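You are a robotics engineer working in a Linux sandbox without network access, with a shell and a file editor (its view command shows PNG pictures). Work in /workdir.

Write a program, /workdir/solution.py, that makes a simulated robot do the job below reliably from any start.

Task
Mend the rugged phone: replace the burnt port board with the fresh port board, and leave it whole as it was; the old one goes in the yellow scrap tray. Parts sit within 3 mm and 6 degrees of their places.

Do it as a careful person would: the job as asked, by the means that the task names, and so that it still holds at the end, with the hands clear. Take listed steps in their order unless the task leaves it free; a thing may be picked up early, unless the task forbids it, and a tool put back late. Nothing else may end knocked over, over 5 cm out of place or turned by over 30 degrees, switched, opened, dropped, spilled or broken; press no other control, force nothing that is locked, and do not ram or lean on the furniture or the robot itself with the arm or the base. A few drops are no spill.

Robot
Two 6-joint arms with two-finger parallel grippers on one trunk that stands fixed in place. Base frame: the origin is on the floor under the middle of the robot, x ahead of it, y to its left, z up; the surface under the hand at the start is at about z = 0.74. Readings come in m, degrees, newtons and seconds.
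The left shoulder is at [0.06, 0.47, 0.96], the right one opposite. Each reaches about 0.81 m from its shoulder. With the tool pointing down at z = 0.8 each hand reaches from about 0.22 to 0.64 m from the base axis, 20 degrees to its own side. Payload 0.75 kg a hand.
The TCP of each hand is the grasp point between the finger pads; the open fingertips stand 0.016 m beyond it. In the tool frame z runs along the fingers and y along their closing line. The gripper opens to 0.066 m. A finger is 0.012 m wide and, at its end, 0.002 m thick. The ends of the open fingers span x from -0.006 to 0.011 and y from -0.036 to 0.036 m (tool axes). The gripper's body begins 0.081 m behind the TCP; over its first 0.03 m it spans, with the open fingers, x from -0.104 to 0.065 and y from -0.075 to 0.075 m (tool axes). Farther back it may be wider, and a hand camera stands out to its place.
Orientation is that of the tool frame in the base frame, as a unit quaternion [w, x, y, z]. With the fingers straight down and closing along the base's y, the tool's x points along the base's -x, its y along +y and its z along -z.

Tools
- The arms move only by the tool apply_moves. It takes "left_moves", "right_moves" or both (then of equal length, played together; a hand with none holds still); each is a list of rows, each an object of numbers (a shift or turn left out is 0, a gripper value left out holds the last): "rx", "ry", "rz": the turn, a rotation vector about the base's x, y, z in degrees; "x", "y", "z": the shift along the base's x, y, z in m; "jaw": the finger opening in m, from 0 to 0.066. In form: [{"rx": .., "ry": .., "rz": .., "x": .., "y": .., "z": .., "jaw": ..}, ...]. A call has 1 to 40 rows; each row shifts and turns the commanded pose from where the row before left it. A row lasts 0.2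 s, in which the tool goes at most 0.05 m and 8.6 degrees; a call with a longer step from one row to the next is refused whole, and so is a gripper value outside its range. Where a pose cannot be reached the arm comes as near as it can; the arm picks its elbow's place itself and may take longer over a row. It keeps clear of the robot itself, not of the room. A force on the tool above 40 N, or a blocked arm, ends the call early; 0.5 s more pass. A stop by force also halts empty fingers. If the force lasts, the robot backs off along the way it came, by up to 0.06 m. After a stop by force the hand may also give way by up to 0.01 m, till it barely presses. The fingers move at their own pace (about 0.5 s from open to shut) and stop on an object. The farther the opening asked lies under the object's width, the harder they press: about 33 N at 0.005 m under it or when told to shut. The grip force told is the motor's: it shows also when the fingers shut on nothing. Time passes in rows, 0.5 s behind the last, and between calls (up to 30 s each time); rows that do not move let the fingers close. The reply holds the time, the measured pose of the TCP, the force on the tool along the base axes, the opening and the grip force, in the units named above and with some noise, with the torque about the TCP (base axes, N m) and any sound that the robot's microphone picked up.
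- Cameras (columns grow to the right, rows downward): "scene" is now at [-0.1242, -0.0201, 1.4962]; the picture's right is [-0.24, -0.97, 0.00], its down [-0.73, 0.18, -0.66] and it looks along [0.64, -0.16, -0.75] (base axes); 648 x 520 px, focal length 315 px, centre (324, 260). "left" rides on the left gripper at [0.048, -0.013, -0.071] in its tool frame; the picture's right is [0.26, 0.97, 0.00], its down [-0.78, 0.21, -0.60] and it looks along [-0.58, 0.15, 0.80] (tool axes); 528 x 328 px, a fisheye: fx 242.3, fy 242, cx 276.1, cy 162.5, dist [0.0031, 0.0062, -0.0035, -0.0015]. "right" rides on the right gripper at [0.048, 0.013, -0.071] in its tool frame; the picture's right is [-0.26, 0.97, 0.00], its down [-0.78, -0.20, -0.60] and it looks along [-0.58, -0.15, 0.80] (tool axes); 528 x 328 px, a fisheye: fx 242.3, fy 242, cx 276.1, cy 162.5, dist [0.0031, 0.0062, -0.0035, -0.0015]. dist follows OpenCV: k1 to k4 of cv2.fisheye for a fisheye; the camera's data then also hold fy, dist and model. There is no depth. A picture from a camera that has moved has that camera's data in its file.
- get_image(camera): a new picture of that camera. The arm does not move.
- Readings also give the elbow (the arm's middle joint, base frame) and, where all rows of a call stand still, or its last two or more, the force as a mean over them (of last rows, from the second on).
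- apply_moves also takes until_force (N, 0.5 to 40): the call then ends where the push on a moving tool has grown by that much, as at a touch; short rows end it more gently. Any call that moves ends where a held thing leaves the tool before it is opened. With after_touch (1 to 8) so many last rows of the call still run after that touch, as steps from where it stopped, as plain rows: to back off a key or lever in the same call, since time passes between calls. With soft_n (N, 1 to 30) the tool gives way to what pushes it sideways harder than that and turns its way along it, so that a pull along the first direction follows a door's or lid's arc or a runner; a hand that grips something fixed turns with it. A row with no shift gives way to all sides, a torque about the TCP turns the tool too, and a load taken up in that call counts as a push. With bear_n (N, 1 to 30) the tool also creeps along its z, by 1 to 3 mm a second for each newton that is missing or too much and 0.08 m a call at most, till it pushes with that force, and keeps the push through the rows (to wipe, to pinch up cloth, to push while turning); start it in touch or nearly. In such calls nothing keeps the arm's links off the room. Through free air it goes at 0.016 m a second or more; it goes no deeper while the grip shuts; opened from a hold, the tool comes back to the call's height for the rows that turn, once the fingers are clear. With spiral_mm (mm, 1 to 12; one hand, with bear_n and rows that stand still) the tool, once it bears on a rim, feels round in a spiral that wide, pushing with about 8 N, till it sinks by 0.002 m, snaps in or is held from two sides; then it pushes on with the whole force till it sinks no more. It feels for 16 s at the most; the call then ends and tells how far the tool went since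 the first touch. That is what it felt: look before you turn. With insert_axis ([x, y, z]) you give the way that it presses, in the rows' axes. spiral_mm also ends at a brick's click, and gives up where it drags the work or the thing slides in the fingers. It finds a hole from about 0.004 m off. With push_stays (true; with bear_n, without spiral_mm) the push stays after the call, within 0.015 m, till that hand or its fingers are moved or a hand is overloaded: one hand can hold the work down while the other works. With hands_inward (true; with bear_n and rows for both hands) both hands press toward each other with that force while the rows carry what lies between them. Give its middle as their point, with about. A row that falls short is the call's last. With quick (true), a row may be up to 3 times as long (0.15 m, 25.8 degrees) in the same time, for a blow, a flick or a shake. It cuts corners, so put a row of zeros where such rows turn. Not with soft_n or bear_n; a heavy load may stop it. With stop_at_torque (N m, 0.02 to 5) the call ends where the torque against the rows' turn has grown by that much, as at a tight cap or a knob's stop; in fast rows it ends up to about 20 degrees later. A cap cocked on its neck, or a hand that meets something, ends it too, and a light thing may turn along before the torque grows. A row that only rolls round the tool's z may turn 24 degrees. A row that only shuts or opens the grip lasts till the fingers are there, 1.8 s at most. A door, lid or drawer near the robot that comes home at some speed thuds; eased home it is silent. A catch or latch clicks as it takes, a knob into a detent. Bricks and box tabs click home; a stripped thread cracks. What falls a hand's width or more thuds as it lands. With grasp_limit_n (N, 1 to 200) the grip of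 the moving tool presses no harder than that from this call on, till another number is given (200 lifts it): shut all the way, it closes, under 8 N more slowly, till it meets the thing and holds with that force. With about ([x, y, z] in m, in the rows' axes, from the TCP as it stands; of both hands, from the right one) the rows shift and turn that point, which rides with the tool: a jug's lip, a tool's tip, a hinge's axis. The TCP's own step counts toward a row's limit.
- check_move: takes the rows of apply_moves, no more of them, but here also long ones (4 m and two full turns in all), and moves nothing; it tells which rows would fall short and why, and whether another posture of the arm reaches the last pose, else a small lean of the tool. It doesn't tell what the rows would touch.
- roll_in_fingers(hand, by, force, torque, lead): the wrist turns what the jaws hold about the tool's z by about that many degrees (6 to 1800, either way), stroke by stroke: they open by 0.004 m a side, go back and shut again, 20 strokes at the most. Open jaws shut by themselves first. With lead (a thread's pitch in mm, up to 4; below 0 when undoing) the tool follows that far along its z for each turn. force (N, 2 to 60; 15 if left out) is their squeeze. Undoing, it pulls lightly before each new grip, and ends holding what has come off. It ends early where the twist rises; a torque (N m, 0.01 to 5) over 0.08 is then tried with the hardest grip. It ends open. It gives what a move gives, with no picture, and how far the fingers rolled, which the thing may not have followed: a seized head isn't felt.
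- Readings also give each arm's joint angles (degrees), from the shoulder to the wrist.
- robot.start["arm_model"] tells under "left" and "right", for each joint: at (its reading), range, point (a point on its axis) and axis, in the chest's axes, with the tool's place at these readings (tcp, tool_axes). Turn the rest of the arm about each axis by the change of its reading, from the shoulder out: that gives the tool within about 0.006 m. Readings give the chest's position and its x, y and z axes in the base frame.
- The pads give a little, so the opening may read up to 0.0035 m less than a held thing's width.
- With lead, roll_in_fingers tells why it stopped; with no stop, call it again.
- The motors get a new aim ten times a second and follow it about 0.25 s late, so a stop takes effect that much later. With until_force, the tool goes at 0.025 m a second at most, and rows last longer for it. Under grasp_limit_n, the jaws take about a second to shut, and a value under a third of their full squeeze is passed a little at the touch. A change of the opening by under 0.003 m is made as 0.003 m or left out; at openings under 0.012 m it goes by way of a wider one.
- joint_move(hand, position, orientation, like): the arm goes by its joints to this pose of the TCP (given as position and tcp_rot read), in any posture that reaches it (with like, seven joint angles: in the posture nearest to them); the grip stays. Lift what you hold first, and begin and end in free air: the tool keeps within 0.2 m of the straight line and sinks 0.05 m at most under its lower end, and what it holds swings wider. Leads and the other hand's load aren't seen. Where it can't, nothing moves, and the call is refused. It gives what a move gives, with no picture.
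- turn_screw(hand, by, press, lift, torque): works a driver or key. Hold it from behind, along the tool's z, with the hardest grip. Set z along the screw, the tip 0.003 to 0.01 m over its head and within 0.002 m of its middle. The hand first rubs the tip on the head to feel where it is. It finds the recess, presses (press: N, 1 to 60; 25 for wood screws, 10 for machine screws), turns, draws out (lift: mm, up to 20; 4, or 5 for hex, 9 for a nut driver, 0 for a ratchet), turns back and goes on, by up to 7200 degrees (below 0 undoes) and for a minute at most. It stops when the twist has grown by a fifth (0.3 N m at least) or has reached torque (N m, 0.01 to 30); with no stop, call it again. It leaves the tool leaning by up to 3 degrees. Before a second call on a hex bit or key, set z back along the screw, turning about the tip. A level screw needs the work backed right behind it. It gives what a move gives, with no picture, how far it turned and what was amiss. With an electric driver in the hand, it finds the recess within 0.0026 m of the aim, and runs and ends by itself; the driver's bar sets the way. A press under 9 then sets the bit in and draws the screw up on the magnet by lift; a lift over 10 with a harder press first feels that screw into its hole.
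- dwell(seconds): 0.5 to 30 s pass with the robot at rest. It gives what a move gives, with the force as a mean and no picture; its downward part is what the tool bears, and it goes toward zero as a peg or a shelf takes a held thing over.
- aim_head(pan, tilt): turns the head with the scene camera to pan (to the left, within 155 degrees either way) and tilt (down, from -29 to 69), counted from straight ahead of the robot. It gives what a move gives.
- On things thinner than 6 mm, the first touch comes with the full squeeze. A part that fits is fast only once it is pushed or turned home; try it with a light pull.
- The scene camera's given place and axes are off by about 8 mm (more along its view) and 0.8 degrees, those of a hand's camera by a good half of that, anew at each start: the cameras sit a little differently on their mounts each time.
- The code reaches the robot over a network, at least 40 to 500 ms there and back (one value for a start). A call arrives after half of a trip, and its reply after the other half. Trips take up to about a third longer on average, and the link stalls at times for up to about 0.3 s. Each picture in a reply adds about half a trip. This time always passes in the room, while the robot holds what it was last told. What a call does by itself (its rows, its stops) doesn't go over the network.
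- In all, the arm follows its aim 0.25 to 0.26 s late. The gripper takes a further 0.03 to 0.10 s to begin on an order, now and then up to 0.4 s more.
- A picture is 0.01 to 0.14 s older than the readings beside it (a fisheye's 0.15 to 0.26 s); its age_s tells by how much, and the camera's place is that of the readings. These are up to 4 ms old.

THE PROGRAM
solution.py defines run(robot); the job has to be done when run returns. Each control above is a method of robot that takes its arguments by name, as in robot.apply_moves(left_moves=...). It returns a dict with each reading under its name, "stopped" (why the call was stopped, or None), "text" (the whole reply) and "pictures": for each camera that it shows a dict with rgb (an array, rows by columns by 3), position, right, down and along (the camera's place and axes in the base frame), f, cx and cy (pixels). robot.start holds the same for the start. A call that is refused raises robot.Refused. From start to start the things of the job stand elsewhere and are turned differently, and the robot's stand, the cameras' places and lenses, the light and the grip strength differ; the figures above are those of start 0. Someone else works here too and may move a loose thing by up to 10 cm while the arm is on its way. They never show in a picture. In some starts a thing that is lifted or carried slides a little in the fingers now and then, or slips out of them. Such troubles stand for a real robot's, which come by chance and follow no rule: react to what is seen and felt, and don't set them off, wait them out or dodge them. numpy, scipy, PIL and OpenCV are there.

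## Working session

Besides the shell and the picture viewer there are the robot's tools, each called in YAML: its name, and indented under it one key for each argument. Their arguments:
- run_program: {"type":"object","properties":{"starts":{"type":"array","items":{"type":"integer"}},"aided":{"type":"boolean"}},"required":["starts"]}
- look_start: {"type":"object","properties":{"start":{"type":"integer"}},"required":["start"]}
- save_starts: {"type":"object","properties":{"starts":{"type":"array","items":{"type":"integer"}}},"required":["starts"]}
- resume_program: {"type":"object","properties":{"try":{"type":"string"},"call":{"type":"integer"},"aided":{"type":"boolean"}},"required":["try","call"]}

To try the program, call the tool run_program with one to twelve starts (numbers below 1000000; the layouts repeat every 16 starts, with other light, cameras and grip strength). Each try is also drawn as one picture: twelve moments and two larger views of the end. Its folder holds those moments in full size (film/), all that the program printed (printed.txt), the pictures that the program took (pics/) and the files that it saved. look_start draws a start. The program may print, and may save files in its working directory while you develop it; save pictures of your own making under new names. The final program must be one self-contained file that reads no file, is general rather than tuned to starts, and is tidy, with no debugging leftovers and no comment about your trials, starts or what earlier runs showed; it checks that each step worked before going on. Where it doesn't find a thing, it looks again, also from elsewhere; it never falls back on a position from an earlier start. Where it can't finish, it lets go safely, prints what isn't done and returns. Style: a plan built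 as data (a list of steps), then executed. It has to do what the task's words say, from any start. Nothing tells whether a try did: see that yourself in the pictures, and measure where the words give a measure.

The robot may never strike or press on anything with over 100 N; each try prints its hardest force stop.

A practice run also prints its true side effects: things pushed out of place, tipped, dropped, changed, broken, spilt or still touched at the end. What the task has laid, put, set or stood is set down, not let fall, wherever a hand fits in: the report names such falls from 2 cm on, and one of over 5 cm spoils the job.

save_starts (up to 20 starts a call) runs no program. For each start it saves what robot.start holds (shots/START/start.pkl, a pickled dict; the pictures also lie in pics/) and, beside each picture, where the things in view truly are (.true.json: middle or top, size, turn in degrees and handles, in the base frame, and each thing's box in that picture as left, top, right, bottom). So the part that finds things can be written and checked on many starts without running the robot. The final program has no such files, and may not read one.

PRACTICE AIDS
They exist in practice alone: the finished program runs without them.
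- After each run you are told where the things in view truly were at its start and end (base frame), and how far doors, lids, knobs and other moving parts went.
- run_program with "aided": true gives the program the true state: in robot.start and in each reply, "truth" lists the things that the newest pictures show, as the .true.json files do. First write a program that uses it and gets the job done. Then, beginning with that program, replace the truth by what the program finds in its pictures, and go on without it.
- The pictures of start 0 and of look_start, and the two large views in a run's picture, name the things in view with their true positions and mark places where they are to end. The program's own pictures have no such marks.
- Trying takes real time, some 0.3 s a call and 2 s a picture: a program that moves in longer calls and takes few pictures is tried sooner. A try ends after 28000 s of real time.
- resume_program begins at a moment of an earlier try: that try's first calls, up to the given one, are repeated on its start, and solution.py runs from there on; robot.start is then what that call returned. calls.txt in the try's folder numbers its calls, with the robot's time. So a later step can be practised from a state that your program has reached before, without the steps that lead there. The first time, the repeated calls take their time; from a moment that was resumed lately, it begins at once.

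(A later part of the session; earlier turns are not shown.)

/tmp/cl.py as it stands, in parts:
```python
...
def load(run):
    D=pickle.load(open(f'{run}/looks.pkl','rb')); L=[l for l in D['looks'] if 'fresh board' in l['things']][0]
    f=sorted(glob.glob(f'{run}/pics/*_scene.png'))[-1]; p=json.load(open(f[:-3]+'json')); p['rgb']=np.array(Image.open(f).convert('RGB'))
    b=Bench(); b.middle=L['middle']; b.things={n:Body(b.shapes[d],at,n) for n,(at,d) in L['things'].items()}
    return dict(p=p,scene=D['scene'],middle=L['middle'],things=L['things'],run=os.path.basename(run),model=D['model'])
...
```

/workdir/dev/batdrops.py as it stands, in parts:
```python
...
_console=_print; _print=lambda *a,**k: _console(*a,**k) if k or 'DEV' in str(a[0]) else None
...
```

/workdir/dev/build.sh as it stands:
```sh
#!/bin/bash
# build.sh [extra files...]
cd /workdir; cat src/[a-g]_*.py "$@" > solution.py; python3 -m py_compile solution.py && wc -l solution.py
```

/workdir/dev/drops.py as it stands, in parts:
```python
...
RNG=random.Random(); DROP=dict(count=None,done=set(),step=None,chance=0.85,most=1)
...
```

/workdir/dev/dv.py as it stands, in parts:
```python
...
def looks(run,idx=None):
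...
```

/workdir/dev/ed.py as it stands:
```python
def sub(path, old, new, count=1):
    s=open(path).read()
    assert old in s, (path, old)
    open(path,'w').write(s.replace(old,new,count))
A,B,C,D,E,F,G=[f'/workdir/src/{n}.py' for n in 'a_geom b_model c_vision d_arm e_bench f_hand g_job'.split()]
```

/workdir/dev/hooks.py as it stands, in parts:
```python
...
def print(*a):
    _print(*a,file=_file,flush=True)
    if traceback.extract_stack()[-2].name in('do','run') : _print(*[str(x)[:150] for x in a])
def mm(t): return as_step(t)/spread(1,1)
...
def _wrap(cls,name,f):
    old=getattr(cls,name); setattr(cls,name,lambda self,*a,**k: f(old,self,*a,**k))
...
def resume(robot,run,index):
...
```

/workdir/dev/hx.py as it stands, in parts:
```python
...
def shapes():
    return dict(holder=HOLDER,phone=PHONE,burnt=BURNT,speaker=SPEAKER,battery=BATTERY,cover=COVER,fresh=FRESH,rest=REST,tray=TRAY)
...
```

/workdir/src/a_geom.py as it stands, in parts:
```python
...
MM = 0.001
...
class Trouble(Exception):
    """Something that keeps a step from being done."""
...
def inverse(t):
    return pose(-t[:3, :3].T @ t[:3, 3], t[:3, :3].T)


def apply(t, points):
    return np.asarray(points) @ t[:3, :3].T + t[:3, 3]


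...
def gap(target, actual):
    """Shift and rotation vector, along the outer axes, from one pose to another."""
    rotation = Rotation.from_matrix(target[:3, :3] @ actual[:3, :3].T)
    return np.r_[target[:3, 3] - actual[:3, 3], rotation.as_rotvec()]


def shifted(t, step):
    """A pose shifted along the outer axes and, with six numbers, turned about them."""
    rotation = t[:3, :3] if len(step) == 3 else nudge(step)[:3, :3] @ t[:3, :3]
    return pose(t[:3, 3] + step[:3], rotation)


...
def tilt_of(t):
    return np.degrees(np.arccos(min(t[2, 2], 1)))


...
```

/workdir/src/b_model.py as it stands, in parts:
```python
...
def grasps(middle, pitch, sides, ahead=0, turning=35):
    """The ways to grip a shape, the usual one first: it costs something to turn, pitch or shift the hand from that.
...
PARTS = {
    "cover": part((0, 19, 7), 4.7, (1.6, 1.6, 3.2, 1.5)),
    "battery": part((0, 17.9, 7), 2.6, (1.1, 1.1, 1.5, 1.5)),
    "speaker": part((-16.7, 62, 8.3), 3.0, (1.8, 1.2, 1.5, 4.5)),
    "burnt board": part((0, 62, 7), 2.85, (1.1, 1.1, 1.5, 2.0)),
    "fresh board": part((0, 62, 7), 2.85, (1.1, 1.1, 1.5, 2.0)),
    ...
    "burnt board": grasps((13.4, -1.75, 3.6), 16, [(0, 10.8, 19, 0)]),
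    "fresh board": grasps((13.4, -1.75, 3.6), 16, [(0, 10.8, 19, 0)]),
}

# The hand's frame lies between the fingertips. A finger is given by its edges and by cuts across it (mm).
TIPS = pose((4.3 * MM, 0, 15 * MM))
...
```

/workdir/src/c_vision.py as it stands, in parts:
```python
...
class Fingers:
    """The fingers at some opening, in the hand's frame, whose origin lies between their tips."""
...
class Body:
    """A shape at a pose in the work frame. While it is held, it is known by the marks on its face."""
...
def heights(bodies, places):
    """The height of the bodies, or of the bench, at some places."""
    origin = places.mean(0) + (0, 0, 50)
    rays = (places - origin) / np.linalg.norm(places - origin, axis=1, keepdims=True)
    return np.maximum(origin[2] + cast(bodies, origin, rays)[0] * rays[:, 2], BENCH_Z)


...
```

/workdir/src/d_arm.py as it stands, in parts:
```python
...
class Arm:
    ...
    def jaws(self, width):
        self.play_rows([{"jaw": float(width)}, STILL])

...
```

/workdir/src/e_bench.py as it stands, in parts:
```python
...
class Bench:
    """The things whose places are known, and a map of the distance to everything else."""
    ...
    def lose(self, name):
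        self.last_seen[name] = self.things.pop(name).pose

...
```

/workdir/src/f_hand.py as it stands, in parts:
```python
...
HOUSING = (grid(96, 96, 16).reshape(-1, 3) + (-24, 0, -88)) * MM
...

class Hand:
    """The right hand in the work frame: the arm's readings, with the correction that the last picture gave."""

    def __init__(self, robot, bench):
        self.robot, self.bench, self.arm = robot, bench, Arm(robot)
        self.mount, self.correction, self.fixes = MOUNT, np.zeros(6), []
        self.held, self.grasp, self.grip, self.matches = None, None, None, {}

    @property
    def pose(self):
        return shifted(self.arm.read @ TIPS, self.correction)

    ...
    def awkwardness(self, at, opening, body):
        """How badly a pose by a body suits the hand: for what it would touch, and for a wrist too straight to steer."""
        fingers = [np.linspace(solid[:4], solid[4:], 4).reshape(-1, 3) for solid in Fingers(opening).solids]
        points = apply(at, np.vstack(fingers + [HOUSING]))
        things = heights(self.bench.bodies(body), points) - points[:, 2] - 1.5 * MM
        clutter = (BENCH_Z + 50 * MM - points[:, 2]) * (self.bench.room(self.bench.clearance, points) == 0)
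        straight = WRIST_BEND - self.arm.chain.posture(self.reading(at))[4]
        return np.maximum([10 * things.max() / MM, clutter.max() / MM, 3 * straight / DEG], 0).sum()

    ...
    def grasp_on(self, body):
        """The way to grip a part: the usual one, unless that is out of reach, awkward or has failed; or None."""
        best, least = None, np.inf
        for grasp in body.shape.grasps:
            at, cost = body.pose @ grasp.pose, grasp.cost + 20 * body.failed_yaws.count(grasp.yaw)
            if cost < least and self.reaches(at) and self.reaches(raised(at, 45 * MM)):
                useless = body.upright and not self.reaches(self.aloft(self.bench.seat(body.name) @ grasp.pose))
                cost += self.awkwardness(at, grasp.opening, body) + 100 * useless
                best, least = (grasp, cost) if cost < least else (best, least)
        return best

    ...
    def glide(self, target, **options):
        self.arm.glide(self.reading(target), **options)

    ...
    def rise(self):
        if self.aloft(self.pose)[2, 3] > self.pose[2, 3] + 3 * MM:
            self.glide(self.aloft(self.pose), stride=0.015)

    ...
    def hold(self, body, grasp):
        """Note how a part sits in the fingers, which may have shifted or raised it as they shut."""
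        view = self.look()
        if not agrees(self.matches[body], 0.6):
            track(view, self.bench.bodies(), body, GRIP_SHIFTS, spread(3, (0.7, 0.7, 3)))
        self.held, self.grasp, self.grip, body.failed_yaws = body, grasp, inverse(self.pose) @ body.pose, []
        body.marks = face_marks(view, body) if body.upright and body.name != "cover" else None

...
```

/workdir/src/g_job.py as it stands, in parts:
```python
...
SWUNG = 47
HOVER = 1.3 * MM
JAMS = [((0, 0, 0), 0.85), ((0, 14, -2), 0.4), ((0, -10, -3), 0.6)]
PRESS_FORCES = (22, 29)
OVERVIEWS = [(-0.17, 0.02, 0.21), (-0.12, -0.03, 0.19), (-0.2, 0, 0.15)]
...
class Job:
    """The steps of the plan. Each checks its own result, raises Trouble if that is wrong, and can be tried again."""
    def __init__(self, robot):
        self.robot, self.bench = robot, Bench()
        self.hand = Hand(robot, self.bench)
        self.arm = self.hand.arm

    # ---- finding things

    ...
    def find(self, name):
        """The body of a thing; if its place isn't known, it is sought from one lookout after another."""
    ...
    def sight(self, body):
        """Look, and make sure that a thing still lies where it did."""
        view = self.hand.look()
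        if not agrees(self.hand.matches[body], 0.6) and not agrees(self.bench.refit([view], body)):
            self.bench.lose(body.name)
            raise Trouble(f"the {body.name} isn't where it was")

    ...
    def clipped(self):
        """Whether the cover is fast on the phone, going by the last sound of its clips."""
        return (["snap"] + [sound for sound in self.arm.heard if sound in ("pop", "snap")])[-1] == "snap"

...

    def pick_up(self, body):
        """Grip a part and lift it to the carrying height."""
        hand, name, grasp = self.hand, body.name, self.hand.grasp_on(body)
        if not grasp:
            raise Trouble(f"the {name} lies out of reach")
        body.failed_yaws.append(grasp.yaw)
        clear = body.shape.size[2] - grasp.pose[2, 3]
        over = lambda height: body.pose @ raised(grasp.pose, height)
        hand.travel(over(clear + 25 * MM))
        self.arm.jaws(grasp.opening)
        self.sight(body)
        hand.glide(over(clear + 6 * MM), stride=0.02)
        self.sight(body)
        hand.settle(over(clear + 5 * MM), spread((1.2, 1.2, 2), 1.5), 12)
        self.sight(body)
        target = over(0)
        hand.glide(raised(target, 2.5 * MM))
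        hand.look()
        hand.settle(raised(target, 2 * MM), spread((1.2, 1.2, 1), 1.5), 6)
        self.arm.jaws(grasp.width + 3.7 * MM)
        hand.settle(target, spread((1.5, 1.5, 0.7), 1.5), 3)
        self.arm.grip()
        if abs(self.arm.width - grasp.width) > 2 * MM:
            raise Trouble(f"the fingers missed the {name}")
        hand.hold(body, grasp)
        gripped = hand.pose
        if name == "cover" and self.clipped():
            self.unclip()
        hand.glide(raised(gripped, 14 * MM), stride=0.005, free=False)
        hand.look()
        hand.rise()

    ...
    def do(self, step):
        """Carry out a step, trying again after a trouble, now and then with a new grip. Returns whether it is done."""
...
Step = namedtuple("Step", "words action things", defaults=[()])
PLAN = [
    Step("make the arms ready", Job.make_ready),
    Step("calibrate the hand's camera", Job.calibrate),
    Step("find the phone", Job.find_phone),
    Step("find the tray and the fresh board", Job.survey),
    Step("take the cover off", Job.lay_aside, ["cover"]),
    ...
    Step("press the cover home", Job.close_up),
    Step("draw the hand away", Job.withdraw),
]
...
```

```bash
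cd /workdir && cp -r src old/src12 && python3 - <<'E'
exec(open('dev/ed.py').read())
sub(B,'''    "fresh board": grasps((13.4, -1.75, 3.6), 16, [(0, 10.8, 19, 0)]),
''','''    "fresh board": grasps((13.4, -1.75, 3.6), 16, [(0, 10.8, 19, 0)]),
    "tray": [way for y in (-41.5, 41.5) for way in grasps((0, y, 16), 0, [(0, 3.5, 20, 27)], turning=0)],
''')
sub(F,'''class Hand:
''','''def hand_points(at, opening):
    """Points on the fingers and the housing of the hand at some pose."""
    fingers = [np.linspace(solid[:4], solid[4:], 4).reshape(-1, 3) for solid in Fingers(opening).solids]
    return apply(at, np.vstack(fingers + [HOUSING]))


class Hand:
''')
sub(F,'''        fingers = [np.linspace(solid[:4], solid[4:], 4).reshape(-1, 3) for solid in Fingers(opening).solids]
        points = apply(at, np.vstack(fingers + [HOUSING]))
        things''','''        points = hand_points(at, opening)
        things''')
sub(F,'''        """The way to grip a part: the usual one, unless that is out of reach, awkward or has failed; or None."""
        best, least = None, np.inf
''','''        """The way to grip a thing: the usual one, unless that is out of reach, awkward or has failed; or None."""
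        best, least, goes_in = None, np.inf, body.upright and body.name in PARTS
''')
sub(F,'useless = body.upright and not','useless = goes_in and not')
sub(G,'''        self.arm = self.hand.arm

''','''        self.arm, self.tray_place = self.hand.arm, None

''')
sub(G,'''    def pick_up(self, body):
        """Grip a part and lift it to the carrying height."""
        hand, name, grasp = self.hand, body.name, self.hand.grasp_on(body)
        if not grasp:
            raise Trouble(f"the {name} lies out of reach")
        body.failed_yaws.append(grasp.yaw)
''','''    def close_on(self, body):
        """Bring the fingers down round a thing and shut them. Returns the grasp."""
        hand, grasp = self.hand, self.hand.grasp_on(body)
        if not grasp:
            raise Trouble(f"the {body.name} lies out of reach")
        if body.name in PARTS and self.tray_place is None:
            self.make_room(body, grasp)
        body.failed_yaws.append(grasp.yaw)
''')
sub(G,'''            raise Trouble(f"the fingers missed the {name}")
        hand.hold(body, grasp)
        gripped = hand.pose
        if name == "cover" and self.clipped():
''','''            raise Trouble(f"the fingers missed the {body.name}")
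        return grasp

    def make_room(self, body, grasp):
        """If the tray is in the way of a grip on a part, slide it aside. The part may shift with it."""
        tray, points = self.find("tray"), hand_points(body.pose @ grasp.pose, grasp.opening)
        if (heights([tray], points) - points[:, 2]).max() > 8 * MM:
            self.tray_place, away = tray.pose, gap(tray.pose, body.pose)[:3] * (1, 1, 0)
            self.slide_tray(shifted(tray.pose, away * TRAY_ASIDE / np.linalg.norm(away)))
            self.bench.lose(body.name)
            raise Trouble(f"the tray was in the way of the {body.name}")

    def slide_tray(self, at):
        """Take the tray by a wall, and slide it over the bench to a pose."""
        hand, tray = self.hand, self.find("tray")
        grasp = self.close_on(tray)
        hand.glide(at @ inverse(tray.pose) @ hand.pose, stride=0.005, free=False)
        tray.pose = at
        self.arm.jaws(grasp.opening)
        hand.rise()
        self.sight(tray)

    def put_tray_back(self):
        if self.tray_place is not None:
            self.slide_tray(self.tray_place)

    def pick_up(self, body):
        """Grip a part and lift it to the carrying height."""
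        hand = self.hand
        hand.hold(body, self.close_on(body))
        gripped = hand.pose
        if body.name == "cover" and self.clipped():
''')
sub(G,'''HOVER = 1.3 * MM
''','''HOVER = 1.3 * MM
TRAY_ASIDE = 42 * MM
''')
sub(G,'''    Step("draw the hand away"''','''    Step("put the tray back if it was slid aside", Job.put_tray_back),
    Step("draw the hand away"''')
E
cat > dev/res10.py <<'E'


def _grasp_on(old,h,body):
    g=old(h,body)
    if g and body.name: print('      GRASP',body.name,mm(g.pose)[:3].round(0),g.yaw,'cost',g.cost,'awk %.0f'%h.awkwardness(body.pose@g.pose,g.opening,body),'tilt %.0f'%tilt_of(body.pose))
    return g
_wrap(Hand,'grasp_on',_grasp_on)
def main(robot):
    j=resume(robot.r,'077_start10',135)
    for step in PLAN[5:]:
        if not j.do(step): break
E
dev/build.sh dev/hooks.py dev/res10.py; awk 'length>120' src/*.py; sed -n 430,440p runs/077_start10/calls.txt
cat > /tmp/a2.py <<'E'
import pickle,sys,glob
exec(''.join(open(f'/workdir/src/{n}.py').read() for n in 'a_geom b_model c_vision d_arm e_bench f_hand g_job'.split()))
st=pickle.load(open('/workdir/shots/2/start.pkl','rb'))
class R: start=st
seen={}
for f in sorted(glob.glob('/workdir/runs/0[56]*/looks.pkl'))[::-1]:
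    n=int(f.split('start')[1].split('/')[0])%16
    if seen.get(n,0)>=2: continue
    D=pickle.load(open(f,'rb'))
    H=[l for l in D['looks'] if l['tag']=='hold']
    if len(H)<8: continue
    seen[n]=seen.get(n,0)+1; out=[]
    b=Bench(); h=Hand(R,b); b.clearance=D['clearance']
    for L in H:
        b.middle=L['middle']; b.things={k:Body(b.shapes[d],at,k) for k,(at,d) in L['things'].items()}
        tips=shifted(L['read']@TIPS,L['correction']); h.correction=L['correction']
        body=min((x for x in b.things.values() if x.name in PARTS),key=lambda x:np.linalg.norm((x.pose@x.shape.grasps[0].pose-tips)[:3,3]))
        g=h.grasp_on(body); P=hand_points(body.pose@g.pose,g.opening)
        out.append('%s %d/%.0f'%(body.name[:3],g.cost,(heights([b.things['tray']],P)-P[:,2]).max()/MM))
    print(n,f.split('/')[-2],' '.join(out))
E
python3 /tmp/a2.py | sort -n
```

```text
1814 solution.py
430 710.8 s apply_moves
431 715.5 s apply_moves
432 716.5 s joint_move
433 717.7 s apply_moves
434 719.5 s apply_moves
435 721.1 s apply_moves
436 724.4 s apply_moves
437 724.6 s get_image
438 730.0 s apply_moves
439 734.5 s apply_moves
440 734.8 s get_image
0 062_start112 cov 0/-32 bat 0/-19 spe 0/-22 bur 0/-19 fre 0/-14 spe 0/-3 bat 0/-2 bat 0/-2 cov 0/-15
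1 062_start113 cov 0/-32 bat 0/-19 spe 0/-22 bur 0/-19 fre 0/-14 spe 0/-3 bat 0/-2 cov 0/-15
2 054_start2 cov 0/-32 bat 0/-19 spe 0/-22 spe 0/-3 spe 10/-3 spe 0/2 spe 0/-12 spe 0/-3 spe 0/-3 spe 0/-3 spe 10/-3 spe 10/-3 spe 10/-3 spe 0/2 spe 0/-12 spe 0/-3 spe 0/-3 spe 0/-3 spe 0/-3 spe 0/-12 spe 0/-3
2 062_start114 cov 0/-32 bat 0/-19 spe 0/-22 bur 0/-19 fre 0/-14 spe 0/-3 bat 0/-2 cov 0/-15
3 067_start3 cov 0/-32 bat 0/-19 spe 0/-22 bur 0/-19 fre 0/-14 spe 0/-3 bat 0/-2 cov 0/-15
3 068_start3 cov 0/-32 bat 0/-19 spe 0/-22 spe 0/-3 bur 0/-19 fre 0/-14 spe 0/-3 bat 0/-2 cov 0/-15
4 062_start116 cov 0/-32 bat 0/-19 spe 0/-22 bur 0/-19 fre 0/-14 spe 0/-3 bat 0/-2 cov 0/-15
4 069_start4 cov 0/-32 cov 0/-15 bat 0/-19 bat 0/-2 spe 0/-22 spe 0/-3 spe 10/-14 spe 0/-3 bur 0/-19 fre 0/-14 spe 0/-3 spe 0/-3 bat 10/-3 bat 0/-2 bat 0/-22 cov 65/-14 cov 0/-15
5 067_start5 cov 0/-32 bat 0/-19 spe 0/-22 bur 0/-19 fre 0/-14 spe 0/-3 bat 0/-2 cov 0/-15
5 068_start5 cov 0/-32 cov 0/-15 cov 0/-15 bat 0/-19 spe 0/-22 bur 0/-19 fre 0/-14 spe 0/-3 bat 0/-2 cov 0/-15
6 066_start134 cov 0/-32 bat 0/-19 spe 0/-22 bur 0/-19 fre 0/-14 spe 0/-3 spe 0/-23 spe 0/-3 bat 0/-2 cov 0/-15
6 069_start6 cov 0/-32 cov 0/-15 bat 0/-19 bat 0/-2 spe 0/-22 spe 0/-3 bur 0/-19 fre 0/-14 spe 10/-4 spe 0/-3 spe 0/-22
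7 062_start119 cov 0/-32 bat 0/-19 spe 0/-22 bur 0/-19 fre 0/-14 spe 0/-3 bat 0/-2 cov 0/-15
7 064_start7 cov 0/-32 bat 0/-19 spe 0/-22 spe 0/-3 spe 20/-4 spe 0/-1 spe 0/-12 spe 0/-3 spe 0/-3 spe 0/-3 spe 0/-3 spe 0/-3 spe 0/-3 spe 0/-1 spe 10/-3 spe 0/-12 spe 10/-5 spe 0/-3 spe 10/-3 spe 0/-12 spe 0/-3
8 067_start8 cov 0/-32 bat 0/-19 spe 0/-22 bur 0/-19 fre 0/-14 spe 0/-3 bat 0/-2 cov 0/-15
8 068_start8 cov 0/-32 cov 0/-15 bat 0/-19 bat 0/-2 spe 0/-22 bur 0/-19 fre 0/-14 spe 0/-2 bat 0/-1 cov 55/-14 cov 0/-15
9 063_start9 cov 0/-32 cov 10/-21 bat 0/-19 bat 0/-19 spe 0/-22 spe 0/-3 bur 0/-19 fre 0/-14 fre 10/-8 fre 0/-2 spe 0/-3 spe 0/-3 bat 0/-2 bat 0/-2 cov 0/-15 cov 0/-15
9 069_start9 cov 0/-32 bat 0/-19 bat 0/-2 spe 0/-22 bur 0/-19 fre 0/-14 spe 0/-3 bat 29/-2 bat 0/-2 cov 0/-15
10 061_start106 cov 0/-32 bat 0/-19 spe 0/-22 bur 0/-19 fre 0/-14 spe 0/-3 bat 0/-2 cov 0/-15
10 062_start122 cov 0/-32 bat 0/-19 spe 0/-22 bur 0/-19 fre 0/-14 spe 0/-3 bat 0/-2 cov 0/-15
11 053_start11 cov 0/-32 bat 0/-19 spe 0/-22 spe 0/-3 spe 0/-3 spe 0/-3 spe 10/-3 spe 0/-1 spe 0/-12 spe 0/-3 spe 0/-3 spe 0/-16 spe 0/-3 spe 0/-3 spe 0/-3 spe 0/-12 spe 0/-3
11 061_start107 cov 0/-32 bat 0/-19 spe 0/-22 bur 0/-19 fre 0/-14 spe 0/-3 bat 0/-2 cov 0/-15
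12 061_start108 cov 0/-32 bat 0/-19 spe 0/-22 bur 0/-19 fre 0/-14 spe 0/-3 bat 0/-2 cov 0/-15
12 063_start12 cov 0/-32 cov 0/-33 bat 0/-19 bat 0/-23 spe 0/-22 spe 0/-22 bur 0/-19 fre 0/-14 fre 0/-21 fre 0/-2 spe 0/-3 spe 0/-1 spe 0/-12 spe 35/-3 bat 0/-2 bat 0/-2 cov 0/-15 cov 0/-26 cov 0/-15
13 061_start109 cov 0/-32 bat 0/-19 bat 0/-19 spe 0/-22 bur 0/-19 fre 0/-14 spe 0/-3 bat 0/-2 cov 0/-15
14 062_start110 cov 0/-32 bat 0/-19 spe 0/-22 bur 0/-19 fre 0/-14 spe 0/-3 bat 0/-2 cov 0/-15
15 068_start15 cov 0/-32 cov 0/-15 bat 0/-19 bat 0/-2 spe 0/-22 spe 0/-3 bur 0/-19 fre 0/-14 spe 35/-3 spe 0/-3 bat 0/-2 cov 0/-15
15 069_start15 cov 0/-32 cov 0/-15 bat 0/-19 bat 0/-4 bat 0/-2 spe 0/-22 spe 0/-3 bur 0/-19 fre 0/-14 spe 35/-3 spe 0/-3 bat 10/-2 bat 0/-2 cov 0/-15
```

resume_program:
  try: "077_start10"
  call: 437
  aided: true

```text
start 10: the program ran to its end; ended at 1200 s after 287 calls; force stops 0; side effects: none; picture: runs/078_start10/film.png
truly, at the start (base frame, m): fresh port board middle [0.32, -0.049, 0.756], turned 169.0 degrees; orange back cover middle [0.5, -0.116, 0.768], turned 180.0 degrees; yellow scrap tray top [0.374, -0.181, 0.744], turned 112.0 degrees; leaflet middle [0.511, -0.468, 0.873], turned 178.0 degrees; board rest middle [0.32, -0.049, 0.746], turned 169.0 degrees; yellow scrap tray middle [0.374, -0.181, 0.752], turned 112.0 degrees; rugged phone middle [0.5, -0.135, 0.759], turned 180.0 degrees
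truly, at the end (base frame, m): fresh port board middle [0.5, -0.073, 0.761], turned -180.0 degrees; orange back cover middle [0.5, -0.116, 0.768], turned -180.0 degrees; burnt port board middle [0.373, -0.181, 0.748], turned 111.0 degrees; yellow scrap tray top [0.375, -0.18, 0.744], turned 111.0 degrees; yellow scrap tray middle [0.375, -0.18, 0.752], turned 111.0 degrees; board rest middle [0.32, -0.049, 0.746], turned 169.0 degrees; rugged phone middle [0.5, -0.135, 0.759], turned -180.0 degrees; leaflet middle [0.511, -0.468, 0.873], turned 178.0 degrees
take the battery out: the tray was in the way of the battery
```

```bash
cd /workdir && grep -v "   refit \|held \[\|push" runs/078_start10/log.txt | cut -c1-180 | sed -n 1,42p
```

```text
== take the battery out (t=726, call 1)
  729 #4 L0 find tips [-150.6  -63.4  109.2] dc [ 0.  -0.1 -0.   0.   0.  -0. ] hold:0.68/226 phon:0.66/580 tray:0.99/265 boar:1.00/78 fres:0.80/82 cove:0.99/344
      locate battery [ 441.2 -140.6  755.6   -7.2  -27.4    5.4]
  739 #7 L1 examine tips [-62.5  -8.1  51.3] dc [-1.2  1.3  0.4  0.1  0.3 -0.2] hold:0.92/199 phon:0.88/660 spea:0.89/80 burn:0.85/13 tray:0.98/112 boar:1.00/36
  742 #9 L2 examine tips [-34.8 -46.7  47.9] dc [ 0.6  0.4 -0.1 -0.2  0.   0. ] hold:0.81/230 phon:0.76/882 spea:0.95/79 burn:0.61/74 tray:0.79/86 boar:1.00/27 cove:0.82/17
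         refit_askew battery 0.78/0 [-58.8 -13.1   6.6   2.6 -42.5   9.4] [([0.438, -0.149, 0.76], -170.0, 43)]
      GRASP battery [  0. -12.   2.] 90 cost 0 awk 230 tilt 43
      GRASP tray [  0. -42.  16.] 0 cost 0 awk 0 tilt 0
  755 #12 L3 close_on tips [-166.2  -62.2   50.1] dc [-0.  -2.2  0.1  0.2 -0.1  0.1] hold:0.89/19 phon:0.77/271 tray:0.93/100 batt:0.90/130
  758 #14 L4 close_on tips [-170.5  -62.4   20.1] dc [-0.2  0.   0.1  0.1  0.1  0.1] phon:0.90/42 tray:1.00/90 batt:0.89/45
  758 #15 L5 close_on tips [-170.4  -62.5   20.1] dc [ 0.  0.  0. -0. -0.  0.] phon:0.95/42 tray:1.00/90 batt:0.84/45
  761 #17 L6 close_on tips [-170.7  -62.5    7.9] dc [-0.   0.   0.1  0.  -0.   0. ] tray:0.96/85 batt:0.81/16
         settle H0.4,0.1,-1.9,-0.1 -> [ 0.7 -0.3  0.1 -0.  -0.1 -0. ] wind 0.2
  774 #25 L7 slide_tray tips [-205.9  -78.1   49.2] dc [ 0.1 -0.9 -0.2 -0.1 -0.1 -0.2] hold:0.94/52 phon:0.85/81 tray:1.00/99 batt:0.28/86
take the battery out: the tray was in the way of the battery
  783 #30 L8 find tips [-148.6  -11.7  108.9] dc [ 0.2  1.6  0.2  0.  -0.2  0. ] hold:0.74/314 phon:0.79/926 spea:0.67/64 burn:0.82/60 tray:0.99/191 boar:1.00/77 fres:0.90/78 cove:
      locate battery [ 437.5 -139.8  748.5   -0.3  -20.1    0.5]
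  793 #33 L9 examine tips [-63.7 -17.1  47.3] dc [-0.8  0.9 -0.4 -0.1  0.2 -0. ] hold:0.87/233 phon:0.82/811 spea:0.94/79 burn:0.81/42 tray:0.90/69 boar:1.00/19 cove:0.95/20
  796 #35 L10 examine tips [-40.3 -56.9  45.7] dc [ 0.7  0.9 -0.3 -0.1  0.  -0. ] hold:0.87/316 phon:0.79/866 spea:0.90/79 burn:0.68/63 tray:0.72/61 cove:0.98/87
         refit_askew battery 0.95/0 [-63.1 -13.6  -2.   -0.2 -20.1  -0.3] [([0.435, -0.149, 0.753], 180.0, 20)]
      GRASP battery [  0. -12.   2.] 90 cost 0 awk 0 tilt 20
  801 #38 L11 close_on tips [-77.2 -21.6  59.6] dc [-1.2  0.3  0.8 -0.6  0.2  0.2] hold:0.97/233 phon:0.80/808 spea:0.89/73 burn:0.83/52 tray:1.00/56 batt:0.91/206
  804 #40 L12 close_on tips [-67.8 -24.5  14.1] dc [ 0.1  0.1  0.1 -0.   0.1 -0. ] hold:0.97/202 phon:0.83/720 spea:0.93/73 burn:0.69/35 tray:1.00/49 boar:1.00/12 cove:1.00/26 batt
  804 #41 L13 close_on tips [-67.8 -24.6  14.1] dc [ 0.  0. -0. -0.  0.  0.] hold:0.96/202 phon:0.83/721 spea:0.95/73 burn:0.65/34 tray:1.00/49 boar:1.00/12 cove:0.96/26 batt:0.92/
  808 #43 L14 close_on tips [-65.3 -27.4   2.8] dc [ 0.1  0.   0.2 -0.   0.  -0. ] hold:0.95/200 phon:0.81/646 spea:0.92/74 burn:0.70/33 tray:0.50/24 boar:1.00/15 cove:0.97/35 batt
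         settle H1.1,1.7,-0.5,0.0 0.8,1.3,0.9,0.3 -> [ 0.1  0.3  0.6 -0.   0.1  0.2] wind 0.5
         settle H-0.4,-0.1,-1.6,0.1 -> [ 0.8 -0.6 -0.1 -0.1 -0.1 -0.2] wind 0.4
  818 #50 L15 hold tips [-64.9 -25.    0.3] dc [ 0.   0.  -0.1 -0.   0.  -0. ] hold:0.96/179 phon:0.83/642 spea:0.88/75 tray:0.25/24 cove:0.93/30 batt:0.86/188
  821 #52 L16 pick_up tips [-65.3 -25.5  13.8] dc [ 0.  -0.1  0.2  0.1 -0.  -0. ] batt:1.00/394 hold:0.95/179 phon:0.85/606 spea:0.91/74 burn:0.56/18 tray:0.98/45 cove:1.00/29
  829 #55 L17 look_round tips [-98.8  23.7  38.2] dc [-0.2 -1.6 -0.7  0.7 -0.2 -0.1] batt:1.00/394 hold:1.00/101 phon:0.84/610 tray:0.93/29 boar:1.00/48
  832 #57 L18 lower tips [-100.9   24.2   -0.2] dc [ 0.1 -0.1  0.3  0.1  0.1  0. ] batt:1.00/394 hold:0.99/157 phon:0.72/363 tray:0.76/29 boar:1.00/22
  835 #59 L19 lower tips [-100.1   25.2   -5.9] dc [ 0.  -0.1  0.  -0.   0.  -0. ] batt:1.00/394 hold:0.99/149 phon:0.71/308 tray:0.70/27 boar:1.00/20
         RELEASE battery [ 0.    0.    1.39 -0.07  0.28  0.  ]
  839 #62 L20 set_down tips [-98.3  25.7  45.8] dc [-0.1  0.2 -0.1 -0.  -0.1 -0. ] hold:1.00/221 phon:0.86/628 tray:0.96/26 boar:1.00/65 batt:0.84/206
== take the speaker out (t=839, call 62)
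      GRASP speaker [0. 0. 4.] 0 cost 0 awk 0 tilt 0
  846 #65 L21 close_on tips [-17.2  62.5  47. ] dc [ 0.4  0.9  0.4 -0.6 -0.3 -0.1] hold:0.66/250 phon:0.80/904 spea:0.66/93 burn:0.76/67 cove:1.00/340 batt:1.00/28
  849 #67 L22 close_on tips [-16.7  63.1  25.4] dc [-0.2 -0.2 -0.1 -0.1  0.   0. ] hold:0.68/262 phon:0.80/809 spea:0.77/93 burn:0.78/67 cove:0.98/240 batt:1.00/35
         settle H-0.1,-1.2,-4.0,0.1 -> [ 0.5 -0.8 -1.  -0.1  0.1  0. ] wind 0.3
  851 #69 L23 close_on tips [-17.2  62.7  22.3] dc [ 0.1 -0.  -0.1  0.1 -0.   0. ] hold:0.66/266 phon:0.78/783 spea:0.65/91 burn:0.74/68 cove:0.99/233 batt:1.00/36
  854 #71 L24 close_on tips [-16.7  62.3  17.5] dc [0. 0. 0. 0. 0. 0.] hold:0.65/267 phon:0.76/752 spea:0.77/82 burn:0.81/68 cove:0.98/212 batt:1.00/35
         settle H-0.1,-0.4,-2.8,-0.0 H0.9,0.6,1.5,-0.0 -> [-0.1 -1.1  0.9 -0.3  0.  -0. ] wind 0.7
```

```bash
cd /workdir && cp -r src old/src13 && cat > dev/travel.py <<'E'


# drop during the long carry
def _hold3(old,h,body,g):
    old(h,body,g); DROP['armed']=DROP['count'] is not None; DROP['count']=None
_wrap(Hand,'hold',_hold3)
def _play3(old,a,rows,**o):
    if DROP.get('armed') and JOB[0].hand.held and 'travel' in [f.name for f in traceback.extract_stack()] and 'rise' not in [f.name for f in traceback.extract_stack()]:
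        DROP['armed']=False; DROP['count']=int(RNG.uniform(0.2,0.75)*len(rows))
    old(a,rows,**o)
_wrap(Arm,'play_rows',_play3)
_main=main
def main(robot):
    _main(robot); j=JOB[0]
    if j.tray_place is not None: _console('tray slid; back:',j.do(PLAN[12]))
E
dev/build.sh dev/hooks.py dev/drops.py dev/batdrops.py dev/travel.py
```

```text
1873 solution.py
```

run_program:
  starts: [1,2,10,17,18,26,5,8]
  aided: true

```text
start 1: the program ran to its end; ended at 794 s after 538 calls; force stops 0; side effects: none; picture: runs/079_start1/film.png
truly, at the start (base frame, m): fresh port board middle [0.348, -0.057, 0.756], turned 169.0 degrees; orange back cover middle [0.5, -0.116, 0.768], turned 180.0 degrees; yellow scrap tray top [0.37, -0.181, 0.744], turned 174.0 degrees; board rest middle [0.348, -0.057, 0.746], turned 169.0 degrees; yellow scrap tray middle [0.37, -0.181, 0.752], turned 174.0 degrees; rugged phone middle [0.5, -0.135, 0.759], turned 180.0 degrees; leaflet middle [0.505, -0.464, 0.873], turned -175.0 degrees
truly, at the end (base frame, m): fresh port board middle [0.348, -0.057, 0.756], turned 169.0 degrees; speaker module middle [0.483, -0.073, 0.762], turned 180.0 degrees; large battery middle [0.5, -0.118, 0.762], turned -180.0 degrees; orange back cover middle [0.495, -0.291, 0.751], turned 86.0 degrees; burnt port board middle [0.499, -0.073, 0.761], turned -180.0 degrees; yellow scrap tray top [0.37, -0.181, 0.744], turned 174.0 degrees; rugged phone middle [0.5, -0.135, 0.759], turned 180.0 degrees; yellow scrap tray middle [0.37, -0.181, 0.752], turned 174.0 degrees; board rest middle [0.348, -0.057, 0.746], turned 169.0 degrees; leaflet middle [0.505, -0.464, 0.873], turned -175.0 degrees; yellow plug middle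 [0.822, -0.133, 0.745], turned -180.0 degrees; yellow lead middle [0.85, -0.042, 0.743]; yellow plug middle [0.878, -0.133, 0.745], turned 180.0 degrees; blue plug middle [0.922, -0.129, 0.744], turned -180.0 degrees
OK ['96', '121', '92', '147', '142', '119']

start 2: the program ran to its end; ended at 962 s after 590 calls; force stops 3, the hardest at 44 N; side effects: none; picture: runs/079_start2/film.png
truly, at the start (base frame, m): fresh port board middle [0.354, -0.047, 0.756], turned -153.0 degrees; orange back cover middle [0.5, -0.116, 0.768], turned 180.0 degrees; yellow scrap tray top [0.357, -0.163, 0.744], turned -176.0 degrees; leaflet middle [0.527, -0.493, 0.873], turned -174.0 degrees; board rest middle [0.354, -0.047, 0.746], turned -153.0 degrees; yellow scrap tray middle [0.357, -0.163, 0.752], turned -176.0 degrees; rugged phone middle [0.5, -0.135, 0.759], turned 180.0 degrees
truly, at the end (base frame, m): fresh port board middle [0.354, -0.047, 0.756], turned -153.0 degrees; speaker module middle [0.484, -0.073, 0.762], turned -180.0 degrees; large battery middle [0.41, -0.185, 0.764], turned -178.0 degrees; orange back cover middle [0.501, -0.29, 0.751], turned 90.0 degrees; burnt port board middle [0.5, -0.073, 0.761], turned -180.0 degrees; yellow scrap tray top [0.35, -0.158, 0.744], turned 179.0 degrees; yellow scrap tray middle [0.35, -0.158, 0.752], turned 179.0 degrees; board rest middle [0.354, -0.047, 0.746], turned -153.0 degrees; rugged phone middle [0.5, -0.135, 0.759], turned -180.0 degrees
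DEV CRASH ))
                                                                ~^^^^^^^^^^^^^^^^^
  File "solution.py", line 1836, in _find
    if 'found' in str(t): raise SystemError('stop')
                          ^^^^^^^^^^^^^^^^^^^^^^^^^
SystemError: stop

start 10: the program ran to its end; ended at 900 s after 535 calls; force stops 0; side effects: none; picture: runs/079_start10/film.png
truly, at the start (base frame, m): fresh port board middle [0.32, -0.049, 0.756], turned 169.0 degrees; orange back cover middle [0.5, -0.116, 0.768], turned 180.0 degrees; yellow scrap tray top [0.374, -0.181, 0.744], turned 112.0 degrees; leaflet middle [0.511, -0.468, 0.873], turned 178.0 degrees; board rest middle [0.32, -0.049, 0.746], turned 169.0 degrees; yellow scrap tray middle [0.374, -0.181, 0.752], turned 112.0 degrees; rugged phone middle [0.5, -0.135, 0.759], turned 180.0 degrees
truly, at the end (base frame, m): fresh port board middle [0.32, -0.049, 0.756], turned 169.0 degrees; large battery middle [0.5, -0.117, 0.762], turned 180.0 degrees; orange back cover middle [0.499, -0.291, 0.751], turned 89.0 degrees; burnt port board middle [0.5, -0.073, 0.761], turned -180.0 degrees; yellow scrap tray top [0.37, -0.182, 0.744], turned 110.0 degrees; yellow scrap tray middle [0.37, -0.182, 0.752], turned 110.0 degrees; rugged phone middle [0.5, -0.135, 0.759], turned 180.0 degrees; board rest middle [0.32, -0.049, 0.746], turned 169.0 degrees; leaflet middle [0.511, -0.468, 0.873], turned 178.0 degrees
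OK ['183', '110', '100', '149', '95', '146']
tray slid; back: True

start 17: the program ran to its end; ended at 537 s after 313 calls; force stops 0; side effects: none; picture: runs/079_start17/film.png
truly, at the start (base frame, m): fresh port board middle [0.348, -0.057, 0.756], turned 169.0 degrees; orange back cover middle [0.5, -0.116, 0.768], turned 180.0 degrees; yellow scrap tray top [0.37, -0.181, 0.744], turned 174.0 degrees; leaflet middle [0.505, -0.464, 0.873], turned -175.0 degrees; board rest middle [0.348, -0.057, 0.746], turned 169.0 degrees; yellow scrap tray middle [0.37, -0.181, 0.752], turned 174.0 degrees; rugged phone middle [0.5, -0.135, 0.759], turned 180.0 degrees
truly, at the end (base frame, m): fresh port board middle [0.348, -0.057, 0.756], turned 169.0 degrees; speaker module middle [0.483, -0.074, 0.762], turned -180.0 degrees; large battery middle [0.431, -0.159, 0.764], turned -20.0 degrees; orange back cover middle [0.502, -0.29, 0.751], turned 89.0 degrees; burnt port board middle [0.5, -0.073, 0.761], turned -180.0 degrees; yellow scrap tray top [0.323, -0.172, 0.744], turned 174.0 degrees; rugged phone middle [0.5, -0.135, 0.759], turned 180.0 degrees; yellow scrap tray middle [0.323, -0.172, 0.752], turned 174.0 degrees; board rest middle [0.348, -0.057, 0.746], turned 169.0 degrees; leaflet middle [0.505, -0.464, 0.873], turned -175.0 degrees; yellow lead middle [0.85, -0.042, 0.743]
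DEV CRASH ))
                                                                ~^^^^^^^^^^^^^^^^^
  File "solution.py", line 1836, in _find
    if 'found' in str(t): raise SystemError('stop')
                          ^^^^^^^^^^^^^^^^^^^^^^^^^
SystemError: stop

start 18: the program ran to its end; ended at 781 s after 519 calls; force stops 0; side effects: none; picture: runs/079_start18/film.png
truly, at the start (base frame, m): fresh port board middle [0.354, -0.047, 0.756], turned -153.0 degrees; orange back cover middle [0.5, -0.116, 0.768], turned 180.0 degrees; yellow scrap tray top [0.357, -0.163, 0.744], turned -176.0 degrees; board rest middle [0.354, -0.047, 0.746], turned -153.0 degrees; yellow scrap tray middle [0.357, -0.163, 0.752], turned -176.0 degrees; rugged phone middle [0.5, -0.135, 0.759], turned 180.0 degrees; leaflet middle [0.527, -0.493, 0.873], turned -174.0 degrees
truly, at the end (base frame, m): fresh port board middle [0.354, -0.047, 0.756], turned -153.0 degrees; speaker module middle [0.483, -0.072, 0.762], turned 180.0 degrees; large battery middle [0.5, -0.117, 0.762], turned 180.0 degrees; orange back cover middle [0.602, -0.26, 0.751], turned 166.0 degrees; burnt port board middle [0.5, -0.073, 0.761], turned -180.0 degrees; yellow scrap tray top [0.357, -0.163, 0.744], turned -176.0 degrees; rugged phone middle [0.5, -0.135, 0.759], turned 180.0 degrees; yellow scrap tray middle [0.357, -0.163, 0.752], turned -176.0 degrees; board rest middle [0.354, -0.047, 0.746], turned -153.0 degrees; yellow plug middle [0.822, -0.133, 0.745], turned -180.0 degrees; leaflet middle [0.527, -0.493, 0.873], turned -174.0 degrees; yellow lead middle [0.85, -0.042, 0.743]; yellow plug middle [0.878, -0.133, 0.745], turned 180.0 degrees; blue plug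 middle [0.922, -0.129, 0.744], turned -180.0 degrees
OK ['103', '145', '91', '131', '97', '129']

start 26: the program ran to its end; ended at 273 s after 148 calls; force stops 0; side effects: none; picture: runs/079_start26/film.png
truly, at the start (base frame, m): fresh port board middle [0.32, -0.049, 0.756], turned 169.0 degrees; orange back cover middle [0.5, -0.116, 0.768], turned 180.0 degrees; yellow scrap tray top [0.374, -0.181, 0.744], turned 112.0 degrees; leaflet middle [0.511, -0.468, 0.873], turned 178.0 degrees; board rest middle [0.32, -0.049, 0.746], turned 169.0 degrees; yellow scrap tray middle [0.374, -0.181, 0.752], turned 112.0 degrees; rugged phone middle [0.5, -0.135, 0.759], turned 180.0 degrees
truly, at the end (base frame, m): fresh port board middle [0.32, -0.049, 0.756], turned 169.0 degrees; speaker module middle [0.483, -0.073, 0.762], turned -180.0 degrees; large battery middle [0.418, -0.244, 0.764], turned -91.0 degrees; orange back cover middle [0.5, -0.29, 0.751], turned 90.0 degrees; burnt port board middle [0.5, -0.073, 0.761], turned -180.0 degrees; yellow scrap tray top [0.374, -0.181, 0.744], turned 112.0 degrees; board rest middle [0.32, -0.049, 0.746], turned 169.0 degrees; yellow scrap tray middle [0.374, -0.181, 0.752], turned 112.0 degrees; rugged phone middle [0.5, -0.135, 0.759], turned -180.0 degrees; leaflet middle [0.511, -0.468, 0.873], turned 178.0 degrees
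DEV CRASH ))
                                                                ~^^^^^^^^^^^^^^^^^
  File "solution.py", line 1836, in _find
    if 'found' in str(t): raise SystemError('stop')
                          ^^^^^^^^^^^^^^^^^^^^^^^^^
SystemError: stop

start 5: the program ran to its end; ended at 768 s after 489 calls; force stops 0; side effects: none; picture: runs/079_start5/film.png
truly, at the start (base frame, m): fresh port board middle [0.331, -0.048, 0.756], turned -148.0 degrees; orange back cover middle [0.5, -0.116, 0.768], turned 180.0 degrees; yellow scrap tray top [0.35, -0.205, 0.744], turned -180.0 degrees; leaflet middle [0.522, -0.489, 0.873], turned -179.0 degrees; yellow scrap tray middle [0.35, -0.205, 0.752], turned -180.0 degrees; rugged phone middle [0.5, -0.135, 0.759], turned 180.0 degrees; board rest middle [0.331, -0.048, 0.746], turned -148.0 degrees
truly, at the end (base frame, m): fresh port board middle [0.331, -0.048, 0.756], turned -148.0 degrees; speaker module middle [0.483, -0.074, 0.762], turned 180.0 degrees; large battery middle [0.5, -0.117, 0.762], turned 180.0 degrees; orange back cover middle [0.499, -0.291, 0.751], turned 90.0 degrees; burnt port board middle [0.5, -0.073, 0.761], turned -180.0 degrees; yellow scrap tray top [0.35, -0.205, 0.744], turned -180.0 degrees; rugged phone middle [0.5, -0.135, 0.759], turned -180.0 degrees; yellow scrap tray middle [0.35, -0.205, 0.752], turned -180.0 degrees; board rest middle [0.331, -0.048, 0.746], turned -148.0 degrees; yellow plug middle [0.822, -0.133, 0.745], turned -180.0 degrees; leaflet middle [0.522, -0.489, 0.873], turned -179.0 degrees; yellow lead middle [0.85, -0.042, 0.743]; yellow plug middle [0.878, -0.133, 0.745], turned 180.0 degrees; blue plug middle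 [0.922, -0.129, 0.744], turned -180.0 degrees
OK ['100', '140', '95', '145', '98', '108']

start 8: the program ran to its end; ended at 815 s after 554 calls; force stops 0; side effects: none; picture: runs/079_start8/film.png
truly, at the start (base frame, m): fresh port board middle [0.374, -0.074, 0.756], turned -177.0 degrees; orange back cover middle [0.5, -0.116, 0.768], turned 180.0 degrees; yellow scrap tray top [0.35, -0.205, 0.744], turned -180.0 degrees; leaflet middle [0.497, -0.483, 0.873], turned 176.0 degrees; yellow scrap tray middle [0.35, -0.205, 0.752], turned -180.0 degrees; board rest middle [0.374, -0.074, 0.746], turned -177.0 degrees; rugged phone middle [0.5, -0.135, 0.759], turned 180.0 degrees
truly, at the end (base frame, m): fresh port board middle [0.374, -0.074, 0.756], turned -177.0 degrees; speaker module middle [0.483, -0.073, 0.762], turned 180.0 degrees; large battery middle [0.501, -0.117, 0.762], turned 180.0 degrees; orange back cover middle [0.523, -0.293, 0.751], turned 87.0 degrees; burnt port board middle [0.5, -0.073, 0.761], turned 180.0 degrees; yellow scrap tray top [0.351, -0.2, 0.744], turned -180.0 degrees; yellow scrap tray middle [0.351, -0.2, 0.752], turned -180.0 degrees; board rest middle [0.374, -0.074, 0.746], turned -177.0 degrees; rugged phone middle [0.5, -0.135, 0.759], turned 180.0 degrees; leaflet middle [0.497, -0.483, 0.873], turned 176.0 degrees
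OK ['141', '129', '138', '129', '88', '88']
tray slid; back: True
```

```bash
cd /workdir && for s in 2 17 26; do echo "--- $s"; grep -E "DROP|GRASP|FOUND|refit_askew|STOP|^take|^put|^==" runs/079_start$s/log.txt | awk '/DROP/{buf=""} {buf=buf"\n"$0} END{print buf}' | cut -c1-150 | head -16; done; python3 - <<'E'
import pickle,cv2,numpy as np
t=[]
for s in (2,17,26):
    L=pickle.load(open(f'/workdir/runs/079_start{s}/looks.pkl','rb'))['looks']
    tl=lambda l:[x for x in l['truth'] or [] if x['name']=='large battery' and 'tilt' in x]
    idx=[i for i,l in enumerate(L) if tl(l) and tl(l)[0]['tilt']>60]
    print(s,idx[:30],tl(L[idx[0]]))
    for i in idx[:4]:
        im=cv2.imdecode(L[i]['pic']['rgb'],1)[:,50:490,::-1].copy(); cv2.putText(im,f'{s} L{i}',(5,18),0,0.6,(0,255,255),2); t.append(im)
cv2.imwrite('/workdir/pics/s2.png',np.vstack([np.hstack(t[i:i+4]) for i in range(0,12,4)]))
E
```

```text
--- 2

    def _do2(old,j,step): DROP['step']=step.words; return old(j,step)
--- 17

    def _do2(old,j,step): DROP['step']=step.words; return old(j,step)
--- 26

    def _do2(old,j,step): DROP['step']=step.words; return old(j,step)
2 [139, 140, 141, 142, 143, 144, 145, 146, 147, 148, 149, 150, 151, 152, 153, 154, 155, 156, 157, 158, 159, 160] [{'name': 'large battery', 'centre': [0.41, -0.185, 0.764], 'size': [0.048, 0.1, 0.011], 'yaw': -178.0, 'tilt': 90, 'foot_top_z': [0.74, 0.788]}]
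17 [67, 68, 69, 70, 71, 72, 73, 74, 75, 76, 77, 78, 79, 80, 81, 82, 83, 84, 85, 86, 87, 88, 89, 90, 91, 92, 93, 94, 95, 96] [{'name': 'large battery', 'centre': [0.431, -0.159, 0.764], 'size': [0.048, 0.1, 0.011], 'yaw': -20.0, 'tilt': 90, 'foot_top_z': [0.74, 0.788]}]
26 [20, 21, 22, 23, 24, 25, 26, 27, 28, 29, 30, 31, 32, 33, 34, 35, 36, 37, 38, 39, 40, 41, 42, 43] [{'name': 'large battery', 'centre': [0.418, -0.244, 0.764], 'size': [0.048, 0.1, 0.011], 'yaw': -91.0, 'tilt': 90, 'foot_top_z': [0.74, 0.788]}]
```

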